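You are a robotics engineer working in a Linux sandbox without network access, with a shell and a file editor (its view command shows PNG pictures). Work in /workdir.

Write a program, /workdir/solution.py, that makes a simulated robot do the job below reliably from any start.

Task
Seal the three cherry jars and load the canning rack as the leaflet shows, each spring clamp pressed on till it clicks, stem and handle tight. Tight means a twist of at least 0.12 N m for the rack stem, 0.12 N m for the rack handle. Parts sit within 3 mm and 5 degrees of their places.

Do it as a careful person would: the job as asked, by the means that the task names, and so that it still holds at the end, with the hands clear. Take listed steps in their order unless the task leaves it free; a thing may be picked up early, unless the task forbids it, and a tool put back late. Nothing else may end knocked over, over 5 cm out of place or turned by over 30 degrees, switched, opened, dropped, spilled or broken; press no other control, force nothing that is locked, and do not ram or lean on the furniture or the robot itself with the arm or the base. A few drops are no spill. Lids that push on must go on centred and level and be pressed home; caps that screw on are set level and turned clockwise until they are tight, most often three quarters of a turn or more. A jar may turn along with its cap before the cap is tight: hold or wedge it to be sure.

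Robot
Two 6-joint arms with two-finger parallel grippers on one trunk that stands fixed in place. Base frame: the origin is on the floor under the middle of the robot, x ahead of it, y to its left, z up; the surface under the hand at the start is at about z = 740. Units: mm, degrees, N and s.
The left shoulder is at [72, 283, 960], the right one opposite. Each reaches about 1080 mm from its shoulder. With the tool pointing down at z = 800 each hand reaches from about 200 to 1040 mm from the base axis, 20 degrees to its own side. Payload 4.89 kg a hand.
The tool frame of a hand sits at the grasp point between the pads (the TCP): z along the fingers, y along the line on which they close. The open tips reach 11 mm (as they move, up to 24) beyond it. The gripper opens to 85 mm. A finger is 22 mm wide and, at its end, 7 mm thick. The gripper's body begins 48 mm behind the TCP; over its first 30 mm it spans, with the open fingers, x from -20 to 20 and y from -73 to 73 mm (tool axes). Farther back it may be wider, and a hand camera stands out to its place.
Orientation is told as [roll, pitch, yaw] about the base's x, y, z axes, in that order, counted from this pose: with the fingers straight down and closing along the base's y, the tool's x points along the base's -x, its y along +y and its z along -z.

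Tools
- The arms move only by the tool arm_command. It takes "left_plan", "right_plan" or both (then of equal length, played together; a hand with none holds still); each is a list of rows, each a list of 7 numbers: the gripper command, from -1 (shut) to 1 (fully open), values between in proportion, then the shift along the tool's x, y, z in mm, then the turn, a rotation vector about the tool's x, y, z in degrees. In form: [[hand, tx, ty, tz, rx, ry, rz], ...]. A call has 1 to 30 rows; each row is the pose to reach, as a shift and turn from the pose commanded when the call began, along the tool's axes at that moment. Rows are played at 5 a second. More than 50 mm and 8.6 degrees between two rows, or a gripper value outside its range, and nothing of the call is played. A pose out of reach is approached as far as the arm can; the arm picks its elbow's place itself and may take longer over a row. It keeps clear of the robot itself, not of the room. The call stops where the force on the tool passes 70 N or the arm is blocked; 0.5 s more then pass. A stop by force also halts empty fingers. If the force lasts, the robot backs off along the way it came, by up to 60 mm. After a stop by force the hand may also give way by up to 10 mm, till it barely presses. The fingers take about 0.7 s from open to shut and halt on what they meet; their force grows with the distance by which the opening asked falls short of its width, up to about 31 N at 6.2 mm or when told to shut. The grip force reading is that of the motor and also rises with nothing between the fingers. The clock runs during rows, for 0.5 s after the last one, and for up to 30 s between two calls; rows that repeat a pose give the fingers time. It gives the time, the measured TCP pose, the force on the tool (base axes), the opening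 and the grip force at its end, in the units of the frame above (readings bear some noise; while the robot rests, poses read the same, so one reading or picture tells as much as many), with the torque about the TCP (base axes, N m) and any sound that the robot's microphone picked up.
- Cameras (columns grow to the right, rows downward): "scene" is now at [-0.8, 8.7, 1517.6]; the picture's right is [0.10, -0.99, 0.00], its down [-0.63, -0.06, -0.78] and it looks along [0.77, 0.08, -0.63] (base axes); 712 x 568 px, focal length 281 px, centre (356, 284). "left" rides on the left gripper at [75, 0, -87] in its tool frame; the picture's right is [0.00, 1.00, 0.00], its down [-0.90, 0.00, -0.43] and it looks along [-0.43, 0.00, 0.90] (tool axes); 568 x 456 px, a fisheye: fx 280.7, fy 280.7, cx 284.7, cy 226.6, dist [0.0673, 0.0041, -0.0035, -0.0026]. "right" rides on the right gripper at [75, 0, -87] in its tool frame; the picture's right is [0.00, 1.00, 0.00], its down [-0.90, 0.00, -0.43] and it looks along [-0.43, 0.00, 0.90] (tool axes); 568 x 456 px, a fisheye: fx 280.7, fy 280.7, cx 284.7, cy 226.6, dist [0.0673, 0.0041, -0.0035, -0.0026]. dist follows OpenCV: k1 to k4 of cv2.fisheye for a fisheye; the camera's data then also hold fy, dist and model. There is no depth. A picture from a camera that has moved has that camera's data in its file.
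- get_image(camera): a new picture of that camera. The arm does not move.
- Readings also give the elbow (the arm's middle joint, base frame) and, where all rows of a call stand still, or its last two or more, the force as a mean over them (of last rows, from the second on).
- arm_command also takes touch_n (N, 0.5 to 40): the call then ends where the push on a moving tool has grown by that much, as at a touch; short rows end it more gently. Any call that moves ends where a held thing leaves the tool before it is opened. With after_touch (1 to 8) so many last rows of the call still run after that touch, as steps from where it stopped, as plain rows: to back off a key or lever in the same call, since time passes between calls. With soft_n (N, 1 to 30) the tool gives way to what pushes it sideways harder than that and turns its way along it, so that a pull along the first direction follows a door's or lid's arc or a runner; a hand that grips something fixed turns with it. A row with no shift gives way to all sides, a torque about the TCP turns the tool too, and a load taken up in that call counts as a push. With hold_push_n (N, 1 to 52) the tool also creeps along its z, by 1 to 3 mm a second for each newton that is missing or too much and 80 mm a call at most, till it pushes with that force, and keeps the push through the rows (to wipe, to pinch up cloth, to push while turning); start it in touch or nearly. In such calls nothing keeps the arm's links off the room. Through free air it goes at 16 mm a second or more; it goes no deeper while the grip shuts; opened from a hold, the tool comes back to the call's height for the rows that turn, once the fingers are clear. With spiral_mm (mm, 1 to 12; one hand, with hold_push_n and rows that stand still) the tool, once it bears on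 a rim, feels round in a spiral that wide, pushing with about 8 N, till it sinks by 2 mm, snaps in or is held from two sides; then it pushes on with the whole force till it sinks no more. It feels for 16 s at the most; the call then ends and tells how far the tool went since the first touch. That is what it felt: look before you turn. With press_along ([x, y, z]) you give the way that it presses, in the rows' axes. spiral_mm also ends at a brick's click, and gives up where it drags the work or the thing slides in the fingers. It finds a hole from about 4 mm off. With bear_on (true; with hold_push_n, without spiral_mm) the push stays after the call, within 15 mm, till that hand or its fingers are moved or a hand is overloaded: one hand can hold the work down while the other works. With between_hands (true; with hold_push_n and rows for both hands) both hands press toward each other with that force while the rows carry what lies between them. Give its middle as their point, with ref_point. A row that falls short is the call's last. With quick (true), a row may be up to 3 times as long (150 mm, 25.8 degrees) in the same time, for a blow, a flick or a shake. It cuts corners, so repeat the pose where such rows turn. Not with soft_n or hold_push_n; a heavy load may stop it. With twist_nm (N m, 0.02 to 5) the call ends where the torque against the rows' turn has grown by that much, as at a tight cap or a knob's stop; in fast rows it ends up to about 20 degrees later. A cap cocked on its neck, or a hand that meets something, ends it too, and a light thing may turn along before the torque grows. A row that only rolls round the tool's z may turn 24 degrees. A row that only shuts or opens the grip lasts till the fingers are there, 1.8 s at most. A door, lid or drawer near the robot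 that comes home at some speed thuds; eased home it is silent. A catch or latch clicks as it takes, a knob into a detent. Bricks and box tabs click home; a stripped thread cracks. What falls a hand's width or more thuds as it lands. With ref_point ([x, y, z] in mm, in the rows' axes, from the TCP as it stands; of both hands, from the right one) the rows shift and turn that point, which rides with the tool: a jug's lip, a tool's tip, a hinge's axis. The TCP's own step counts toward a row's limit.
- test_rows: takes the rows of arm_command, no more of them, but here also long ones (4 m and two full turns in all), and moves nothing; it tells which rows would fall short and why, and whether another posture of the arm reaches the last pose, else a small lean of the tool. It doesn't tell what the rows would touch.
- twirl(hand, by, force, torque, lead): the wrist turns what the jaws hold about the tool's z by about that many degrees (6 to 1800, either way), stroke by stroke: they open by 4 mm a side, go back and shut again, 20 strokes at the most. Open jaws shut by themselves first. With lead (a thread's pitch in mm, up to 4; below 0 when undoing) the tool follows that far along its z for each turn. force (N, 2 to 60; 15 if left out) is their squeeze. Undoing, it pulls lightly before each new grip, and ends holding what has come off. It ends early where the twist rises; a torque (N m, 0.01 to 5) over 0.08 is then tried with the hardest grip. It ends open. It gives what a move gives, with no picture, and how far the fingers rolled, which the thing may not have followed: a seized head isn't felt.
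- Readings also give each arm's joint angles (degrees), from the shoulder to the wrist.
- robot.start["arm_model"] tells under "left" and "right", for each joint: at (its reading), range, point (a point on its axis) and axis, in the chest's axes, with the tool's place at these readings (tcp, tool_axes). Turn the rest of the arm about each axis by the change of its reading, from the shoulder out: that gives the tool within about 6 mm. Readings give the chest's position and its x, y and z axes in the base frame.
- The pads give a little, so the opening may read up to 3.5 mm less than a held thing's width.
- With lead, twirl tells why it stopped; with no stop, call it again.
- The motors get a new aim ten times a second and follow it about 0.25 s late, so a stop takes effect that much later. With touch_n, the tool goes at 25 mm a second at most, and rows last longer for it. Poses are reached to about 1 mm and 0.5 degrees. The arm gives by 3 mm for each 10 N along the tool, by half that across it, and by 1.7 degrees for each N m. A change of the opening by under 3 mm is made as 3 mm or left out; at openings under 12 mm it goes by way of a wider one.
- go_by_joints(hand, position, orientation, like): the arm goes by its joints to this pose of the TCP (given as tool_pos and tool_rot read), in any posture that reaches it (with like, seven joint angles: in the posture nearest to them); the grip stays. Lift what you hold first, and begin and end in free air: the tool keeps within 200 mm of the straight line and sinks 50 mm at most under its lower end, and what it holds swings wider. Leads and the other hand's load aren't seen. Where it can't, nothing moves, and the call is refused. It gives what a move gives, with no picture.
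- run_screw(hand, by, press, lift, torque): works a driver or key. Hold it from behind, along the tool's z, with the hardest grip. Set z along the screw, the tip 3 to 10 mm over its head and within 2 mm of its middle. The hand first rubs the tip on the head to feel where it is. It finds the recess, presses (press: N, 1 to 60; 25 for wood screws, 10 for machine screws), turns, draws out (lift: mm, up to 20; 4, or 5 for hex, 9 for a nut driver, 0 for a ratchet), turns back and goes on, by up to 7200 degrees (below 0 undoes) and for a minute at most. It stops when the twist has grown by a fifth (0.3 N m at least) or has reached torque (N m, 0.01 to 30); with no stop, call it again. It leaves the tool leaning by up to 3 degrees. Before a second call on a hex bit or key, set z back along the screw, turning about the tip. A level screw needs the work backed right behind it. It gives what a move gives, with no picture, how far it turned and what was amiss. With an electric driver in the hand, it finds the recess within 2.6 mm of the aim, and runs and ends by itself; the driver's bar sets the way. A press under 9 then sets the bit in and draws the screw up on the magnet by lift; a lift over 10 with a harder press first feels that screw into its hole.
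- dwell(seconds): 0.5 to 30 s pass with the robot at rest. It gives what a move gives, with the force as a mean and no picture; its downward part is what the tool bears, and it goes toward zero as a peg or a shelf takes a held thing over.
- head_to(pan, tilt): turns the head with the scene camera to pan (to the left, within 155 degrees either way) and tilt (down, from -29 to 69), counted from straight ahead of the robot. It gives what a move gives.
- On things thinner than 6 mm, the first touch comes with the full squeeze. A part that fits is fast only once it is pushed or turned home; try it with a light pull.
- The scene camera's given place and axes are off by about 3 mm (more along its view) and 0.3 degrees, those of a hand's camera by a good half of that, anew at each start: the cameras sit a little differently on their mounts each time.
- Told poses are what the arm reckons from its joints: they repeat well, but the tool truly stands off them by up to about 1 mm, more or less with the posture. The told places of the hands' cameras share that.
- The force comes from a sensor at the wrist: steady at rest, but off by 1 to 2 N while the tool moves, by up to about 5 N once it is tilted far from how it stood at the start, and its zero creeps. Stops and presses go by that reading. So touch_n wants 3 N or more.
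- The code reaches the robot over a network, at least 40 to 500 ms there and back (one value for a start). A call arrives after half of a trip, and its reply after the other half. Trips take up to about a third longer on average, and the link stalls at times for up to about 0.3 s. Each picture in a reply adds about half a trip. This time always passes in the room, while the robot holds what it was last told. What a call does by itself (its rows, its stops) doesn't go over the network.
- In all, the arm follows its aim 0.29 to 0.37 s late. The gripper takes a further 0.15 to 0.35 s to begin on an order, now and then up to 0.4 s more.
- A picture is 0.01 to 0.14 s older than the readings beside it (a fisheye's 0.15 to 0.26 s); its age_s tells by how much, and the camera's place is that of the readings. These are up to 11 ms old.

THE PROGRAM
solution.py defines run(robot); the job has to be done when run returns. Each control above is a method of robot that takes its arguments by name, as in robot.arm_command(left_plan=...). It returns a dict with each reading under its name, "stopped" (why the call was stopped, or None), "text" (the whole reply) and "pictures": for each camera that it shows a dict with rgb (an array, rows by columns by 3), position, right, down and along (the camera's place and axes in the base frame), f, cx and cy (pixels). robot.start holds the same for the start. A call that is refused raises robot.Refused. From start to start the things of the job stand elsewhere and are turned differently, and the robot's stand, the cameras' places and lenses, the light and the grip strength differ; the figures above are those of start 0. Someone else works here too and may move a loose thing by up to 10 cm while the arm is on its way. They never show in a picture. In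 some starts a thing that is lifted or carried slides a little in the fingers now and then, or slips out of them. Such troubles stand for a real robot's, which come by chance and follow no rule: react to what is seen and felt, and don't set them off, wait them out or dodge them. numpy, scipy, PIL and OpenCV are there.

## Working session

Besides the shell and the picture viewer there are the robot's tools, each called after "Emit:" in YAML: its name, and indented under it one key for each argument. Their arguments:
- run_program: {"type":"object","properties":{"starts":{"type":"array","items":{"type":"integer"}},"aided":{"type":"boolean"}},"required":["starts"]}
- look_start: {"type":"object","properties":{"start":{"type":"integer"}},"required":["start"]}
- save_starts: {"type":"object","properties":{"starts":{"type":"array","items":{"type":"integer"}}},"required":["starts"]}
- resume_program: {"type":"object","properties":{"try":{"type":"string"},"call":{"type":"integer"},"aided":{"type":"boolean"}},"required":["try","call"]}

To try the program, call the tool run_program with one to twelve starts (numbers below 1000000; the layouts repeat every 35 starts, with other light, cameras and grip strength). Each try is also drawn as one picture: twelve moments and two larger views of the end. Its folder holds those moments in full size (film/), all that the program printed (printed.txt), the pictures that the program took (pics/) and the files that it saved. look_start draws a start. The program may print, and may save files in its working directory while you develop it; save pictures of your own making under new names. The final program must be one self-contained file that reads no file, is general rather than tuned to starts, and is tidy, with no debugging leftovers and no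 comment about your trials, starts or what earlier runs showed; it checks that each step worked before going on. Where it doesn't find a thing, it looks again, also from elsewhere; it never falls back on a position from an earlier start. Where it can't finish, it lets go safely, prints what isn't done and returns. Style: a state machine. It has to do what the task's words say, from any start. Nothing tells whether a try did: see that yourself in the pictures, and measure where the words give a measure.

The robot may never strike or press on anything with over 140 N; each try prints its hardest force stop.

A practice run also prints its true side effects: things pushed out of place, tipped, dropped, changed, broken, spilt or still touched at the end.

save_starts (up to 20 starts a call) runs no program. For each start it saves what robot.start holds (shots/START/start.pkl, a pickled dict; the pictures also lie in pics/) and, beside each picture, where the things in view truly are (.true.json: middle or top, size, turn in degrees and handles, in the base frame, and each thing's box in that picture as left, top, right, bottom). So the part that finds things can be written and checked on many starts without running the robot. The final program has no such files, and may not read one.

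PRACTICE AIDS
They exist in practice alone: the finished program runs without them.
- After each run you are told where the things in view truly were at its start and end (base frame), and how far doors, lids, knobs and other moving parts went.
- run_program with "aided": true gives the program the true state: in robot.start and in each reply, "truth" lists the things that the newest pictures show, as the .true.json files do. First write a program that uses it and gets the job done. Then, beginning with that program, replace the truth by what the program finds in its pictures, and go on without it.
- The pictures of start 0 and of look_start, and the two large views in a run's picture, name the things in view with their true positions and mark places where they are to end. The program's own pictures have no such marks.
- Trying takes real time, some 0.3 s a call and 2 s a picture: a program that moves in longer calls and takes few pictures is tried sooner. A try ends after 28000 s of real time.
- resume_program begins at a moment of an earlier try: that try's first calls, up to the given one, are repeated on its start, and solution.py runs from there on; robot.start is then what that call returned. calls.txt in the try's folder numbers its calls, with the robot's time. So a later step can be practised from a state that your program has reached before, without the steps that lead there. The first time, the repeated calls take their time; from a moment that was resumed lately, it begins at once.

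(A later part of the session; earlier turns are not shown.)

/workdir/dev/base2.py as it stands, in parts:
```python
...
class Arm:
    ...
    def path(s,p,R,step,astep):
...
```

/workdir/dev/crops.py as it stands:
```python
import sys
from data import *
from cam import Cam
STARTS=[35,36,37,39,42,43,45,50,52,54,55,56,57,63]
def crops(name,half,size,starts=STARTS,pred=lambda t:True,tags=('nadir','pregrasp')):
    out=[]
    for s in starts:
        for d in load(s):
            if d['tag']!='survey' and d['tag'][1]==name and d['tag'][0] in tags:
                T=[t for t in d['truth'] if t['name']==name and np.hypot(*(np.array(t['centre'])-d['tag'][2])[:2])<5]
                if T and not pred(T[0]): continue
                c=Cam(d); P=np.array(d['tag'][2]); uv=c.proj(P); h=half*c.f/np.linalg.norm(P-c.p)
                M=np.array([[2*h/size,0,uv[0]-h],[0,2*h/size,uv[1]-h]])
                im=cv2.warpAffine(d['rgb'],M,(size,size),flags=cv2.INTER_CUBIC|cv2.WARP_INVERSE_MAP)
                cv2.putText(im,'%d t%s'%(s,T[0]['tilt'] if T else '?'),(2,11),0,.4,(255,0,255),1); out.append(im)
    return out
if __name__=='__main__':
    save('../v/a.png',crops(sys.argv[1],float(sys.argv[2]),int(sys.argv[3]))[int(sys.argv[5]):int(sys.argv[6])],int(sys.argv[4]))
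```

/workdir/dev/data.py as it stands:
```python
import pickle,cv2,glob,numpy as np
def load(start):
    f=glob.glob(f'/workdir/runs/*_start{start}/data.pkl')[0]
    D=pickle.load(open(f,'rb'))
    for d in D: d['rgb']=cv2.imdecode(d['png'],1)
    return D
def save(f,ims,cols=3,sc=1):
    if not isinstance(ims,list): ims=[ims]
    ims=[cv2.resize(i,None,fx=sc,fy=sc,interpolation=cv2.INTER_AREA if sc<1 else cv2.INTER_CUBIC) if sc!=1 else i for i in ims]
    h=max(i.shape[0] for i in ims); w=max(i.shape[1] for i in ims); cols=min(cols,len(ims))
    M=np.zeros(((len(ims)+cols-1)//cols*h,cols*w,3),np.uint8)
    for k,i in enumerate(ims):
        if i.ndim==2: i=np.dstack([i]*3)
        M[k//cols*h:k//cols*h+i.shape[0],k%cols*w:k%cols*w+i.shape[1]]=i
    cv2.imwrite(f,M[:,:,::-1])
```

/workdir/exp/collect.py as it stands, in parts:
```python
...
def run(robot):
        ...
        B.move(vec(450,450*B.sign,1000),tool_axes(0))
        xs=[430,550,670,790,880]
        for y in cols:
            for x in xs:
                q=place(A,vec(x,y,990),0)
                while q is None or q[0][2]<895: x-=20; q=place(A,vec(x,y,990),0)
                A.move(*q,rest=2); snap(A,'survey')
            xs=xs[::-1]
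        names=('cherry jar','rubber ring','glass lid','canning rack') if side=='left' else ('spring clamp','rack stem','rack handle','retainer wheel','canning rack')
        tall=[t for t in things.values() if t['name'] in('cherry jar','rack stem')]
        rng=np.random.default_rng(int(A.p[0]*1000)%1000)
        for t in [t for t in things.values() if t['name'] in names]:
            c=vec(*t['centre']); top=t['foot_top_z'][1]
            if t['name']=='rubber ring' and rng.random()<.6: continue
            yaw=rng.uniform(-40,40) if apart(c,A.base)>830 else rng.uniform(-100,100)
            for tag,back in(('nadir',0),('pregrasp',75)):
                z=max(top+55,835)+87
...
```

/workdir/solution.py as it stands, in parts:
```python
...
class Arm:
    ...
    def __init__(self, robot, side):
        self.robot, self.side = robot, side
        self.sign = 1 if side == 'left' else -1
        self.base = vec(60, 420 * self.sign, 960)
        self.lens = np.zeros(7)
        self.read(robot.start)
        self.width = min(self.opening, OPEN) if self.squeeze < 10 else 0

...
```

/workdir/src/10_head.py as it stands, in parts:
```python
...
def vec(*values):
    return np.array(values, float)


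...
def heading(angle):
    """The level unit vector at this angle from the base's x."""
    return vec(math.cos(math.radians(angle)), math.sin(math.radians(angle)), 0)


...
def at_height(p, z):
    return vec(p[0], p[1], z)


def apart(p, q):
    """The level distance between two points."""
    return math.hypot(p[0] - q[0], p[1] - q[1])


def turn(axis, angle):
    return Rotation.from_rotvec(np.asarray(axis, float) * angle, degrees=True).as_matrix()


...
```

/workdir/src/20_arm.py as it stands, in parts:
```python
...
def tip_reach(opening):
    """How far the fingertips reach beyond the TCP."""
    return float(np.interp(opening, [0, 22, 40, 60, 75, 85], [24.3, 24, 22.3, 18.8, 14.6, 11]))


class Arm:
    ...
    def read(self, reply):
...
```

View /workdir/v/a.png

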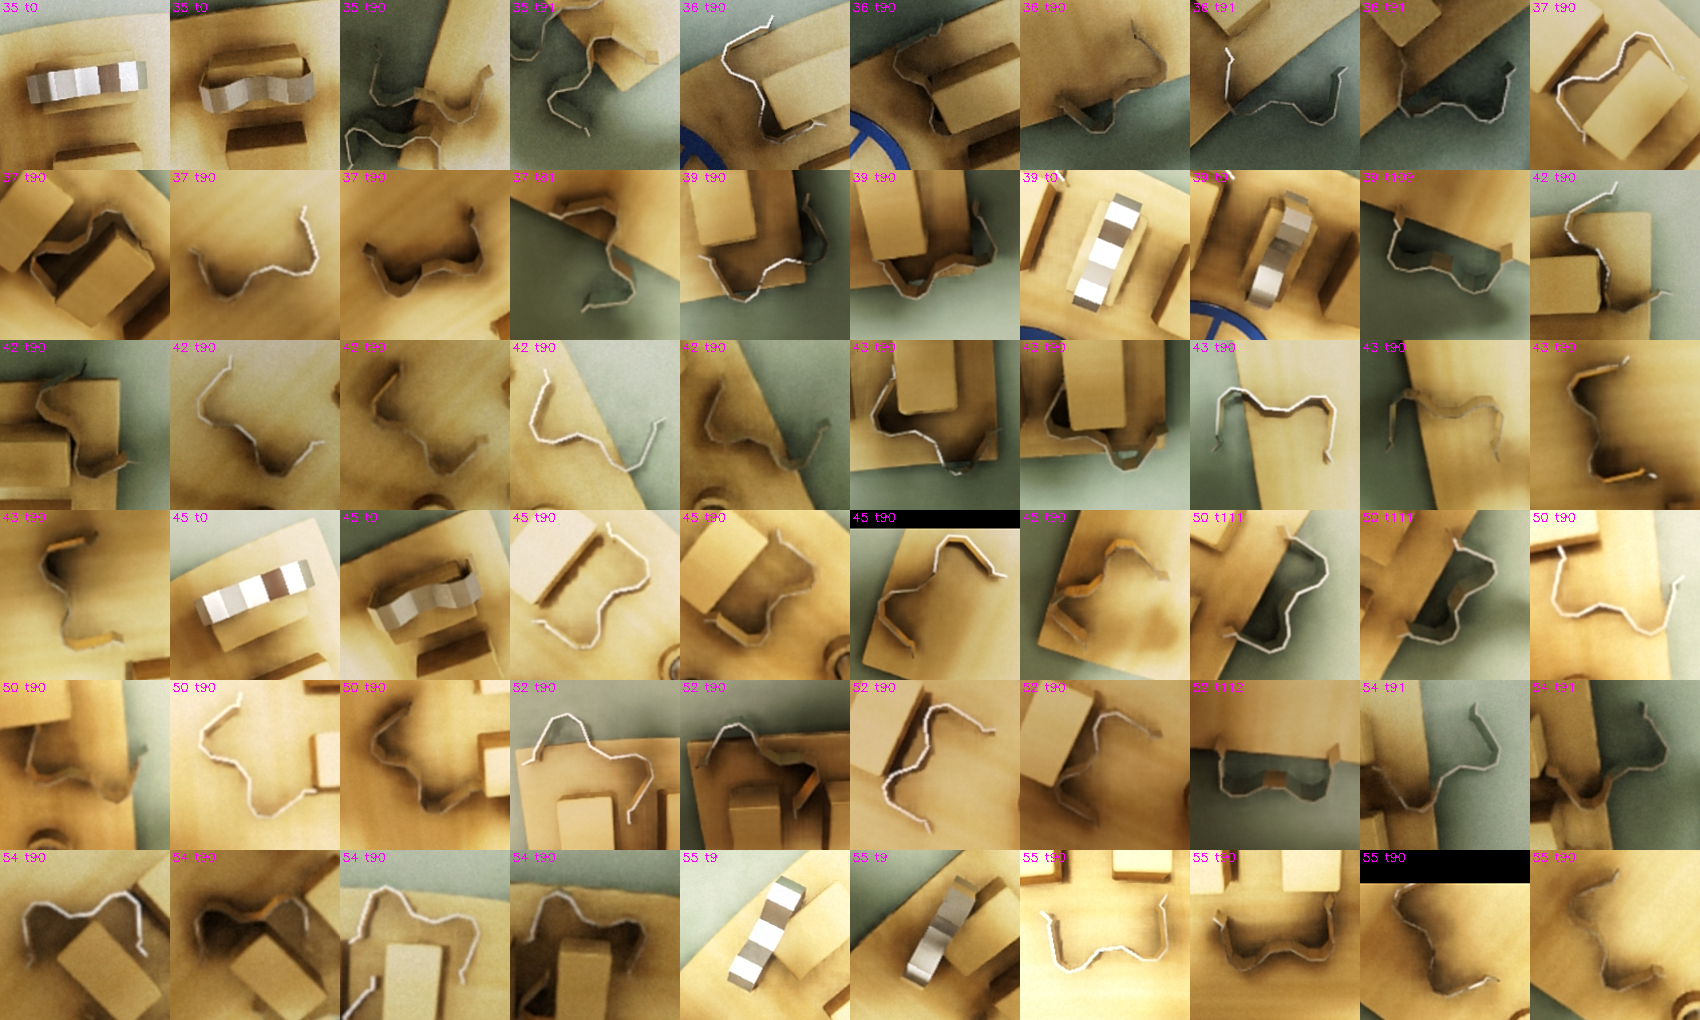

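View /workdir/v/b.png

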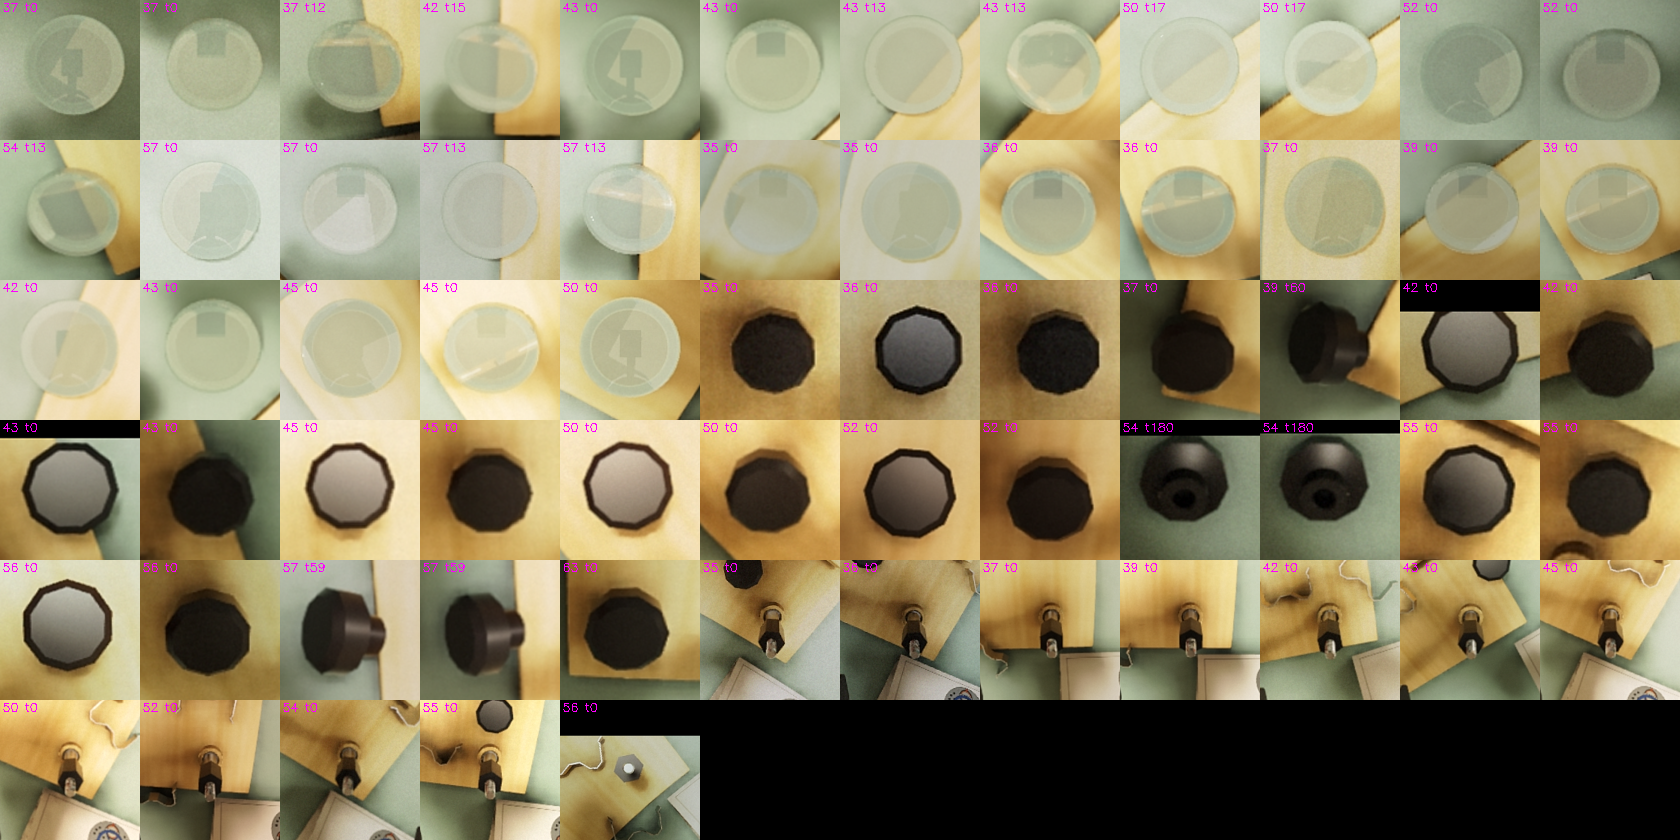

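```bash
cd /workdir
cat > src/30_camera.py <<'E'
# --------------------------------------------------------------------------- pictures

TABLE = 740.0
BOARD_TOP = TABLE + 8


def box(xs, ys, zs):
    return np.array([(x, y, z) for x in xs for y in ys for z in zs], float)


def finger_shapes(opening):
    """The corners of the pads and links of both fingers, in the tool's frame."""
    tip, face = tip_reach(opening), opening / 2
    pad = box((-11, 11), (face, face + 8), (tip - 38, tip))
    links = np.vstack([box((-14, 14), (face - 1, face + 31), (tip - 58, tip - 35)), box((-20, 20), (8, 68), (-80,))])
    return [shape * (1, side, 1) for shape in (pad, links) for side in (1, -1)]


class Picture:
    """A picture of a hand's fisheye camera, with the part that the gripper leaves free."""

    def __init__(self, data, arm):
        self.arm, self.tool_p, self.tool_R = arm, arm.p, arm.R
        self.rgb = data['rgb']
        self.told_position = vec(*data['position'])
        self.told_axes = np.array([data['right'], data['down'], data['along']], float)
        self.focal = vec(data['f'], data.get('fy', data['f']))
        self.centre, self.distortion = vec(data['cx'], data['cy']), data['dist']
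        self.mount(arm.lens)
        rows, columns = np.indices(self.rgb.shape[:2])
        free = ((np.hypot(columns - data['cx'], rows - data['cy']) < 305) & (rows < 380)).astype(np.uint8)
        for shape in finger_shapes(arm.opening):
            corners = self.project(arm.p + shape @ arm.R.T)
            cv2.fillConvexPoly(free, cv2.convexHull(corners.astype(np.int32)), 0)
        self.free = cv2.erode(free, np.ones((9, 9)), borderType=cv2.BORDER_CONSTANT, borderValue=0)
        self.brightness = float(np.percentile(self.rgb.max(2)[self.free > 0], 70))

    def mount(self, lens):
        """Corrects the told camera pose by a shift and a turn in the camera's own axes."""
        self.position = self.told_position + lens[:3] @ self.told_axes
        self.axes = turn(lens[3:6], 1) @ self.told_axes

    def project(self, points):
        q = (points - self.position) @ self.axes.T
        radius = np.hypot(q[..., 0], q[..., 1]) + 1e-9
        theta = np.minimum(np.arctan2(radius, q[..., 2]), 1.5)
        k, t2 = self.distortion, theta * theta
        bent = theta * (1 + t2 * (k[0] + t2 * (k[1] + t2 * (k[2] + t2 * k[3]))))
        return self.centre + self.focal * q[..., :2] * (bent / radius)[..., None]

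    def colours(self, pixels):
        """The colours at a two-dimensional array of pixel positions."""
        return cv2.remap(self.rgb.astype(np.float32), pixels.astype(np.float32), None, cv2.INTER_CUBIC).clip(0, 255)

    def shows(self, pixels):
        columns = np.clip(np.rint(pixels[..., 0]), 0, self.free.shape[1] - 1).astype(int)
        rows = np.clip(np.rint(pixels[..., 1]), 0, self.free.shape[0] - 1).astype(int)
        return self.free[rows, columns] > 0


class Map:
    """A level grid onto which pictures are projected; its rows run along x, its columns along y."""

    def __init__(self, low, high, cell):
        self.low, self.cell = vec(*low[:2]), cell
        self.shape = tuple(np.ceil((vec(*high[:2]) - self.low) / cell).astype(int))
        self.xy = self.low + np.moveaxis(np.indices(self.shape), 0, -1) * cell

    def fuse(self, pictures, z, cue):
        """The mean of cue(top-down colours, picture) over the pictures, near and steep views counting most."""
        points = np.dstack([self.xy, np.full(self.shape, z)])
        total, weights = 0, np.full(self.shape + (1,), 0.02, np.float32)
        for picture in pictures:
            pixels = picture.project(points)
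            sight = points - picture.position
            steepness = np.abs(sight[..., 2]) / np.linalg.norm(sight, axis=2)
            weight = (picture.shows(pixels) * steepness ** 6).astype(np.float32)[..., None]
            if weight.max() > 0.02:
                total = total + weight * np.atleast_3d(cue(picture.colours(pixels), picture))
                weights += weight
        return (total / weights).astype(np.float32)

    def match(self, layers, template, yaws):
        """Slides a template over the layers. Returns the best score of each cell and its yaw.

        template(yaw) gives level offsets and, for each, the layer to read.
        """
        pad = math.ceil(max(np.abs(template(yaw)[0]).max() for yaw in yaws) / self.cell) + 1
        padded = [np.pad(layers[..., k], pad) for k in range(layers.shape[2])]
        best, best_yaw = np.full(self.shape, -1e9, np.float32), np.zeros(self.shape, np.float32)
        for yaw in yaws:
            offsets, channels = template(yaw)
            score = np.zeros(self.shape, np.float32)
            for (i, j), k in zip(np.rint(offsets[:, :2] / self.cell).astype(int) + pad, channels):
                score += padded[k][i:i + self.shape[0], j:j + self.shape[1]]
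            score /= len(offsets)
            best_yaw[score > best] = yaw
            np.maximum(best, score, out=best)
        return best, best_yaw

    def peaks(self, score, spacing, floor, count):
        """The cells of the highest peaks that stand at least `spacing` apart."""
        score, found = score.copy(), []
        while len(found) < count and score.max() > floor:
            cell = np.unravel_index(score.argmax(), score.shape)
            found.append(cell)
            score[np.linalg.norm(self.xy - self.xy[cell], axis=2) < spacing] = -1e9
        return found


def ramp(value, low, high):
    return np.clip((value - low) / (high - low), 0, 1)


def log_ratio(rgb, a, b):
    return np.log((rgb[..., a] + 8) / (rgb[..., b] + 8))


def blur(image, sigma):
    return cv2.GaussianBlur(image, (0, 0), sigma)


E
cat > src/50_rack.py <<'E'
# --------------------------------------------------------------------------- the rack

PLATE_TOP = TABLE + 6.5
SEAT_RADIUS = 54.0
RACK_HOLES = np.array([radius * heading(60 + 120 * k + angle) for k in range(3)
                       for radius, angle in ((40, 0), (60, 0), (80, 0), (78, 13), (78, -13))])


@dataclass
class Rack:
    """Where the rack stands: the middle of its plate's top, and the bearing of its first seat."""
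    p: np.ndarray
    yaw: float

    def holes(self):
        return self.p + RACK_HOLES @ turn(Z, self.yaw).T

    def seat(self, index):
        return self.p + SEAT_RADIUS * heading(self.yaw + 120 * index)


def spot_rack(pictures, low, high):
    """Searches an area for the pattern of the rack's dark holes."""
    grid = Map(low, high, 2.0)

    def dark_spots(rgb, _):
        grey = rgb.mean(2)
        closed = cv2.morphologyEx(blur(grey, 0.7), cv2.MORPH_CLOSE, np.ones((9, 9)))
        return ramp(1 - blur(grey, 1.0) / (closed + 5), 0.1, 0.5)

    spots = blur(grid.fuse(pictures, PLATE_TOP, dark_spots), 0.7)
    spots -= blur(spots, 5)
    score, yaws = grid.match(spots[..., None], lambda yaw: (RACK_HOLES @ turn(Z, yaw).T, [0] * 15), range(120, 240, 2))
    cell = np.unravel_index(score.argmax(), score.shape)
    return Rack(at_height(grid.xy[cell], PLATE_TOP), float(yaws[cell])), float(score[cell])


def hole_pixels(picture, rack):
    """The numbers and pixel positions of those holes that the picture shows whole."""
    patch = np.moveaxis(np.indices((49, 49)) - 24, 0, -1) * 0.4
    radius = np.linalg.norm(patch, axis=2)
    numbers, pixels = [], []
    for number, hole in enumerate(rack.holes()):
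        for _ in range(4):
            seen = picture.project(hole + np.dstack([patch, 0 * radius]))
            grey = picture.colours(seen).mean(2)
            plate, dark = np.median(grey[(radius > 7) & (radius < 9)]), np.percentile(grey[radius < 7], 15)
            weight = ramp((plate - grey) / (plate - dark + 1e-6), 0.3, 0.7) * (radius < 7.5)
            hole = hole + at_height((patch * weight[..., None]).sum((0, 1)) / (weight.sum() + 1e-6), 0)
        misfit = np.abs(weight - ramp(-radius, -5.4, -4.6)).sum() * 0.16
        if picture.shows(seen).all() and dark < 0.8 * plate and misfit < 17:
            numbers.append(number)
            pixels.append(picture.project(hole))
    return numbers, np.array(pixels).reshape(-1, 2)


def fit_rack(pictures, rack, calibrate=False):
    """Fits the rack to its holes, and on request the camera's mount too. None if too few holes agree."""
    arm = pictures[0].arm
    lens = arm.lens
    for _ in range(2):
        sightings = [hole_pixels(picture, rack) for picture in pictures]
        if sum(len(numbers) for numbers, _ in sightings) < 4:
            return None

        def misses(x):
            holes = Rack(x[:3], x[3]).holes()
            if calibrate:
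                for picture in pictures:
                    picture.mount(x[4:])
            errors = [(picture.project(holes[numbers]) - pixels).ravel()
                      for picture, (numbers, pixels) in zip(pictures, sightings)]
            priors = [(x[2] - PLATE_TOP) * 0.6], x[4:7] * 0.25, x[7:] * 2.5
            return np.concatenate([*errors, *priors])

        result = least_squares(misses, [*rack.p, rack.yaw, *(lens if calibrate else [])], loss='soft_l1', f_scale=0.4)
        rack, lens = Rack(result.x[:3], result.x[3]), result.x[4:]
    errors = np.linalg.norm(misses(result.x)[:-7 if calibrate else -1].reshape(-1, 2), axis=1)
    if (errors < 1.6).sum() < max(4, 0.6 * len(errors)):
        return None
    if calibrate:
        arm.lens = lens
    return rack


E
sed -i 's/self.lens = np.zeros(7)/self.lens = np.zeros(6)/' src/20_arm.py
cat > dev/h.py <<'E'
import glob,types,time,pickle,os,sys
for f in sorted(glob.glob('/workdir/src/[1-6]*.py')): exec(compile(open(f).read(),f,'exec'))
from data import load,save
np.set_printoptions(precision=1,suppress=True,linewidth=200)
STARTS=[35,36,37,39,42,43,45,50,52,54,55,56,57,63]
LENS=pickle.load(open('/workdir/dev/lens.pkl','rb')) if os.path.exists('/workdir/dev/lens.pkl') else {}
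def pics(s,cal=True):
    out=[]; arms={k:types.SimpleNamespace(side=k,lens=LENS.get((s,k),np.zeros(6)) if cal else np.zeros(6)) for k in('left','right')}
    for d in load(s):
        a=arms[d['side']]; a.p,a.R,a.opening=d['p'],d['R'],d['opening']
        P=Picture(d,a); P.tag=d['tag']; P.truth=d['truth']; P.side=d['side']; out.append(P)
    return out
def truths(P,name):
    T=[]
    for p in P:
        for t in p.truth:
            if t['name']==name and all(apart(t['centre'],u['centre'])>6 for u in T): T.append(t)
    return T
def u8(a,sc=255): return np.clip(np.squeeze(a)*sc,0,255).astype(np.uint8)
E
cd dev; cat > t1.py <<'E'
from h import *
L={}
for s in STARTS:
    P=pics(s,False); S=[p for p in P if p.tag=='survey']
    t0=time.time(); r,sc=spot_rack(S,(500,-250),(1000,350)); T=truths(P,'canning rack')
    print(s,r.p,r.yaw,round(sc,2),[(t['centre'],(t['yaw']-90-120)%120+120) for t in T],round(time.time()-t0,1))
    for side in('left','right'):
        t=[t for t in [p for p in P if p.side==side][-1].truth+T[::-1] if t['name']=='canning rack'][0]
        r0=Rack(at_height(t['centre'],PLATE_TOP),t['yaw']-90)
        Q=[p for p in P if p.side==side and apart(p.position,r0.p)<260 and any(u['name']=='canning rack' and apart(u['centre'],r0.p)<3 for u in p.truth)]
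        if not Q: continue
        f=fit_rack(Q,r0,True)
        if f is None: print('   none'); continue
        print('    ',side,len(Q),[len(hole_pixels(p,f)[0]) for p in Q],f.p-r0.p,round(f.yaw-r0.yaw,1),Q[0].arm.lens.round(2).tolist()); L[s,side]=Q[0].arm.lens
pickle.dump(L,open('lens.pkl','wb'))
im=P[3].rgb.copy(); im[P[3].free==0,2]=160; save('../v/a.png',im)
E
python3 t1.py
```

```text
35 [862.   12.  746.5] 184.0 0.64 [([864.0, 11.0, 752.0], 184.0)] 0.2
     left 11 [8, 15, 0, 3, 5, 15, 0, 2, 0, 3, 10] [ 0.5 -0.   2. ] 0.5 [0.12, -0.14, -1.01, 0.06, 0.19, -0.01]
     right 8 [4, 13, 13, 5, 15, 9, 3, 11] [-0.7  1.6  0.3] 0.5 [0.6, 0.21, -0.13, 0.32, -0.03, -0.03]
36 [780.   16.  746.5] 164.0 0.63 [([781.0, 13.0, 752.0], 164.0)] 0.2
     left 9 [1, 11, 11, 11, 4, 0, 2, 0, 8] [-0.2  0.4  0. ] -0.3 [1.02, -0.93, -0.41, -0.1, -0.1, 0.02]
     right 10 [0, 14, 15, 10, 11, 15, 0, 8, 11, 10] [-0.6  1.9 -0.2] -0.3 [-1.96, 0.02, -1.96, 0.14, 0.11, -0.06]
37 [832.  -64.  746.5] 172.0 0.73 [([834.0, -64.0, 752.0], 172.0)] 0.2
     left 8 [5, 15, 8, 12, 4, 11, 0, 10] [1.6 0.4 1.4] -0.3 [-2.15, 1.68, 1.68, 0.24, -0.15, -0.05]
     right 11 [15, 5, 3, 15, 15, 9, 15, 0, 7, 0, 13] [-0.2  0.2  0.4] -0.3 [-0.65, 0.02, -1.6, 0.22, 0.02, -0.09]
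39 [824.   14.  746.5] 162.0 0.72 [([826.0, 13.0, 752.0], 161.0)] 0.2
     left 10 [6, 13, 9, 15, 4, 6, 10, 14, 1, 9] [-0.5  0.7  1.8] 0.2 [-0.38, 1.51, -2.04, -0.17, 0.15, -0.1]
     right 10 [0, 15, 14, 11, 15, 4, 0, 0, 0, 11] [-0.6 -0.5  0.5] 0.3 [-0.95, 0.75, 0.5, 0.22, 0.09, -0.06]
42 [726.  100.  746.5] 230.0 0.31 [([776.0, 59.0, 752.0], 231.0), ([726.0, 99.0, 752.0], 231.0)] 0.2
     left 9 [7, 12, 4, 7, 5, 0, 7, 0, 0] [ 0.3 -0.4 -0.2] -0.4 [-0.07, 1.25, -0.52, 0.02, -0.13, -0.2]
     right 12 [0, 10, 15, 7, 10, 12, 11, 11, 5, 14, 0, 0] [-0.5 -0.9  0.3] -0.4 [-0.71, -0.3, 2.57, -0.02, -0.07, 0.14]
43 [822.   42.  746.5] 228.0 0.66 [([822.0, 42.0, 752.0], 227.0)] 0.2
     left 9 [5, 15, 11, 11, 15, 4, 6, 0, 5] [-0.3 -0.4  0.1] 0.1 [-1.66, 0.76, 2.81, 0.09, -0.02, 0.04]
     right 10 [0, 15, 11, 10, 11, 9, 0, 2, 0, 11] [1.5 0.5 1.2] 0.1 [1.58, 1.43, 1.19, -0.04, 0.24, 0.05]
45 [784.   -2.  746.5] 210.0 0.69 [([785.0, -1.0, 752.0], 210.0)] 0.2
     left 8 [10, 0, 5, 13, 15, 8, 10, 10] [ 0.1 -0.1  0.2] 0.1 [-0.4, -0.56, 1.42, 0.21, 0.1, 0.01]
     right 12 [0, 14, 10, 9, 11, 15, 5, 8, 0, 1, 0, 13] [-0.7  0.6  0.6] 0.0 [0.34, 0.24, 0.08, 0.16, -0.04, 0.06]
50 [814.  162.  746.5] 178.0 0.67 [([816.0, 164.0, 752.0], 178.0)] 0.2
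     left 10 [5, 15, 13, 10, 15, 5, 8, 10, 6, 5] [-0.2 -0.   0.8] 0.3 [0.21, 0.51, 2.15, 0.25, -0.03, 0.08]
     right 9 [3, 12, 5, 15, 4, 8, 15, 5, 15] [-1.8  1.2 -0.3] 0.2 [0.8, 0.56, -0.57, 0.02, -0.08, 0.06]
52 [742.  172.  746.5] 232.0 0.56 [([738.0, 173.0, 752.0], 232.0)] 0.2
     left 10 [0, 10, 15, 10, 11, 13, 0, 3, 0, 5] [0.2 0.7 0.4] -0.1 [0.37, -3.66, 4.32, -0.06, -0.03, -0.01]
     right 9 [8, 15, 7, 13, 0, 3, 0, 0, 9] [-0.2  1.3  1.8] -0.2 [1.37, -1.22, -0.11, -0.02, 0.11, 0.14]
54 [804.   54.  746.5] 174.0 0.44 [([806.0, 57.0, 752.0], 176.0)] 0.2
     left 10 [5, 15, 12, 2, 11, 11, 15, 1, 10, 10] [1.2 0.2 2.3] -0.2 [-0.71, -0.81, -1.5, -0.07, 0.01, 0.11]
     right 11 [0, 15, 10, 8, 15, 12, 9, 7, 0, 4, 0] [-0.9 -0.5  1.5] -0.2 [1.68, 2.0, -0.69, 0.15, -0.14, -0.0]
55 [770.  144.  746.5] 158.0 0.72 [([770.0, 143.0, 752.0], 157.0)] 0.2
     left 11 [3, 14, 11, 8, 11, 11, 5, 1, 8, 11, 10] [-1.4  0.3  0.3] 0.4 [0.35, 0.8, -0.76, -0.02, 0.27, -0.05]
     right 13 [0, 13, 15, 5, 11, 0, 6, 0, 0, 0, 15, 12, 13] [ 1.4 -0.4  1.4] 0.4 [0.13, 1.16, -0.34, 0.1, 0.09, 0.07]
56 [796.  -38.  746.5] 130.0 0.65 [([799.0, -38.0, 752.0], 131.0)] 0.2
     left 8 [0, 4, 11, 13, 14, 5, 0, 5] [-0.4  0.1 -0. ] -0.1 [1.91, 1.46, 0.19, -0.04, -0.15, -0.02]
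     right 10 [9, 0, 15, 12, 14, 0, 0, 0, 11, 12] [-1.3  0.4  0.2] -0.1 [0.58, 0.0, 1.84, 0.13, -0.12, 0.17]
57 [720.  132.  746.5] 232.0 0.66 [([720.0, 134.0, 752.0], 231.0)] 0.2
     left 8 [0, 10, 15, 12, 11, 15, 4, 6] [-0.4 -0.8  0.1] 0.3 [0.96, -0.72, -0.0, 0.11, 0.05, 0.16]
     right 10 [0, 9, 15, 10, 14, 8, 13, 1, 0, 12] [ 1.  -0.5  0.1] 0.2 [1.24, -0.13, 0.62, -0.01, 0.01, -0.14]
63 [798.   76.  746.5] 180.0 0.68 [([800.0, 79.0, 752.0], 180.0)] 0.2
     left 11 [5, 15, 11, 13, 15, 1, 7, 1, 10, 0, 6] [-0.1  0.3  1. ] -0.1 [1.76, -0.27, 2.37, 0.03, -0.04, 0.11]
     right 7 [0, 15, 10, 6, 15, 11, 8] [-0.7 -1.8  0.4] -0.1 [-0.32, 1.07, -3.02, 0.28, -0.09, -0.07]
```

View /workdir/v/a.png

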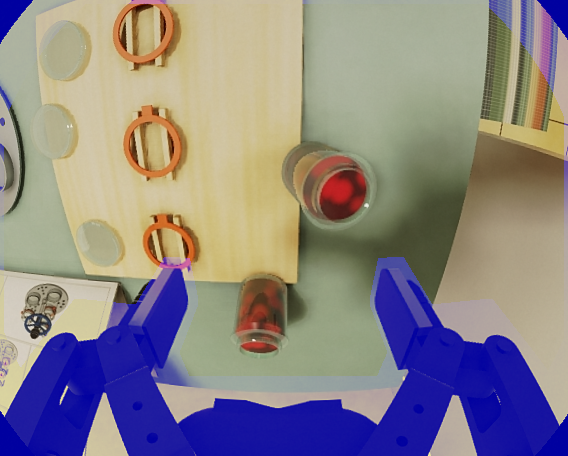

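```bash
cd /workdir; sed -i 's/^PLATE_TOP = TABLE + 6.5/PLATE_TOP = TABLE + 7/' src/50_rack.py
cd dev; python3 t1.py >/dev/null; cat > t2.py <<'E'
from h import *
def rz(name,foot,rs,zs):
    acc=np.zeros((len(zs),len(rs))); n=0
    a=np.radians(np.arange(0,360,7.5)); U=np.c_[np.cos(a),np.sin(a),0*a]
    for s in STARTS:
        for p in pics(s):
            for t in p.truth:
                if t['name']!=name or t['tilt']>0: continue
                c=vec(*t['centre'][:2],t['foot_top_z'][0]); d=p.position-c
                if np.linalg.norm(d)>290 or d[2]<.72*np.linalg.norm(d) or not p.shows(p.project(c+U*30+Z*foot)).all(): continue
                for i,z in enumerate(zs):
                    g=p.colours(p.project(c+Z*z+U[:,None,:]*rs[None,:,None]))
                    e=np.linalg.norm(g[:,4:]-g[:,:-4],axis=2)/(g.mean((1,2))[:,None]+20)
                    acc[i,2:-2]+=(e/(e+.12)).mean(0)
                n+=1
    acc/=n; print(name,n); m=acc[:,2:-2]
    im=cv2.applyColorMap(u8((acc-m.min())/(m.max()-m.min())),cv2.COLORMAP_TURBO)[:,:,::-1]
    mx=(ndimage.maximum_filter(acc,(7,7))==acc)&(acc>np.median(acc)*1.1)
    print([(float(rs[j]),float(zs[i]),round(float(acc[i,j]),2)) for i,j in zip(*np.nonzero(mx))])
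    return cv2.resize(im[::-1],None,fx=4,fy=6,interpolation=cv2.INTER_NEAREST)
ims=[rz('cherry jar',70,np.arange(12,33,.25),np.arange(-4,84,1.)),rz('glass lid',10,np.arange(12,33,.25),np.arange(-8,20,.5)),rz('rack handle',30,np.arange(4,25,.25),np.arange(0,42,.5)),rz('retainer wheel',5,np.arange(2,64,.5),np.arange(-6,20,.5))]
save('../v/a.png',ims,4)
E
python3 t2.py
cat > t3.py <<'E'
from h import *
accL=accR=accC=0;nC=0
for s in STARTS:
    P=pics(s); S=[p for p in P if p.tag=='survey']
    st=truths(P,'rack stem')[0]; rg=sorted(truths(P,'rubber ring'),key=lambda t:t['centre'][0])[1]
    if st['yaw']==-90:
        g=Map(vec(*st['centre'][:2])-(280,230),vec(*st['centre'][:2])+(80,80),1.); accR=accR+np.hstack([g.fuse(S,z,lambda c,p:c/p.brightness) for z in (748,773)])/10
    if abs(rg['yaw'])==180:
        g=Map(vec(*rg['centre'][:2])-(180,155),vec(*rg['centre'][:2])+(180,155),1.); accL=accL+g.fuse(S,748,lambda c,p:c/p.brightness)/13
im=np.hstack([u8(accR,200),u8(accL,200)]); im=cv2.resize(im,None,fx=1.5,fy=1.5,interpolation=cv2.INTER_CUBIC); save('../v/b.png',im)
def edges(a):
    d=np.abs(np.gradient(a)); return [(i,round(float(d[i]),2)) for i in range(2,len(d)-2) if d[i]==d[i-2:i+3].max() and d[i]>.25*d.max()]
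w=lambda a:log_ratio(a*200,0,2)
print('R x',[(i-280,v) for i,v in edges(w(accR[:,130:160]).mean(1))],'y',[(i-230,v) for i,v in edges(w(accR[220:260,:310]).mean(0))])
print('L x',[(i-180,v) for i,v in edges(w(accL[:,100:115]).mean(1))],'y',[(i-155,v) for i,v in edges(w(accL[125:140]).mean(0))])
B=accR[:,310:].mean(2); print('blocks x',[(i-280,v) for i,v in edges(B[:,220:240].mean(1))],'y',[(i-230,v) for i,v in edges(B[170:190].mean(0))])
E
python3 t3.py
```

```text
cherry jar 130
[(26.25, 4.0, 0.52), (29.25, 19.0, 0.45), (31.25, 29.0, 0.43), (23.25, 32.0, 0.49), (21.25, 46.0, 0.48), (25.75, 46.0, 0.53), (24.0, 57.0, 0.67), (25.75, 61.0, 0.61), (21.0, 65.0, 0.6), (28.0, 66.0, 0.52), (18.5, 68.0, 0.66), (24.0, 72.0, 0.49)]
glass lid 210
[(21.75, 5.5, 0.18), (28.0, 10.0, 0.4)]
rack handle 66
[(19.25, 27.0, 0.72)]
retainer wheel 62
[(4.5, 0.0, 0.55), (60.0, 1.5, 0.74), (49.5, 2.0, 0.73), (12.0, 11.0, 0.71), (4.0, 11.5, 0.78), (45.0, 19.0, 0.5)]
R x [(-250, 0.07), (-108, 0.02), (48, 0.08)] y [(-206, 0.1), (56, 0.05)]
L x [(-146, 0.06), (-142, 0.02), (153, 0.07)] y [(-132, 0.04), (-105, 0.02), (28, 0.02), (36, 0.02), (132, 0.07)]
blocks x [(-228, 0.05), (-224, 0.1), (-197, 0.12), (-187, 0.05), (-169, 0.12), (-141, 0.15), (-136, 0.05), (-114, 0.14), (-87, 0.11), (-78, 0.06), (-12, 0.04), (37, 0.05)] y [(-207, 0.03), (-185, 0.03), (-26, 0.12), (26, 0.05)]
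```

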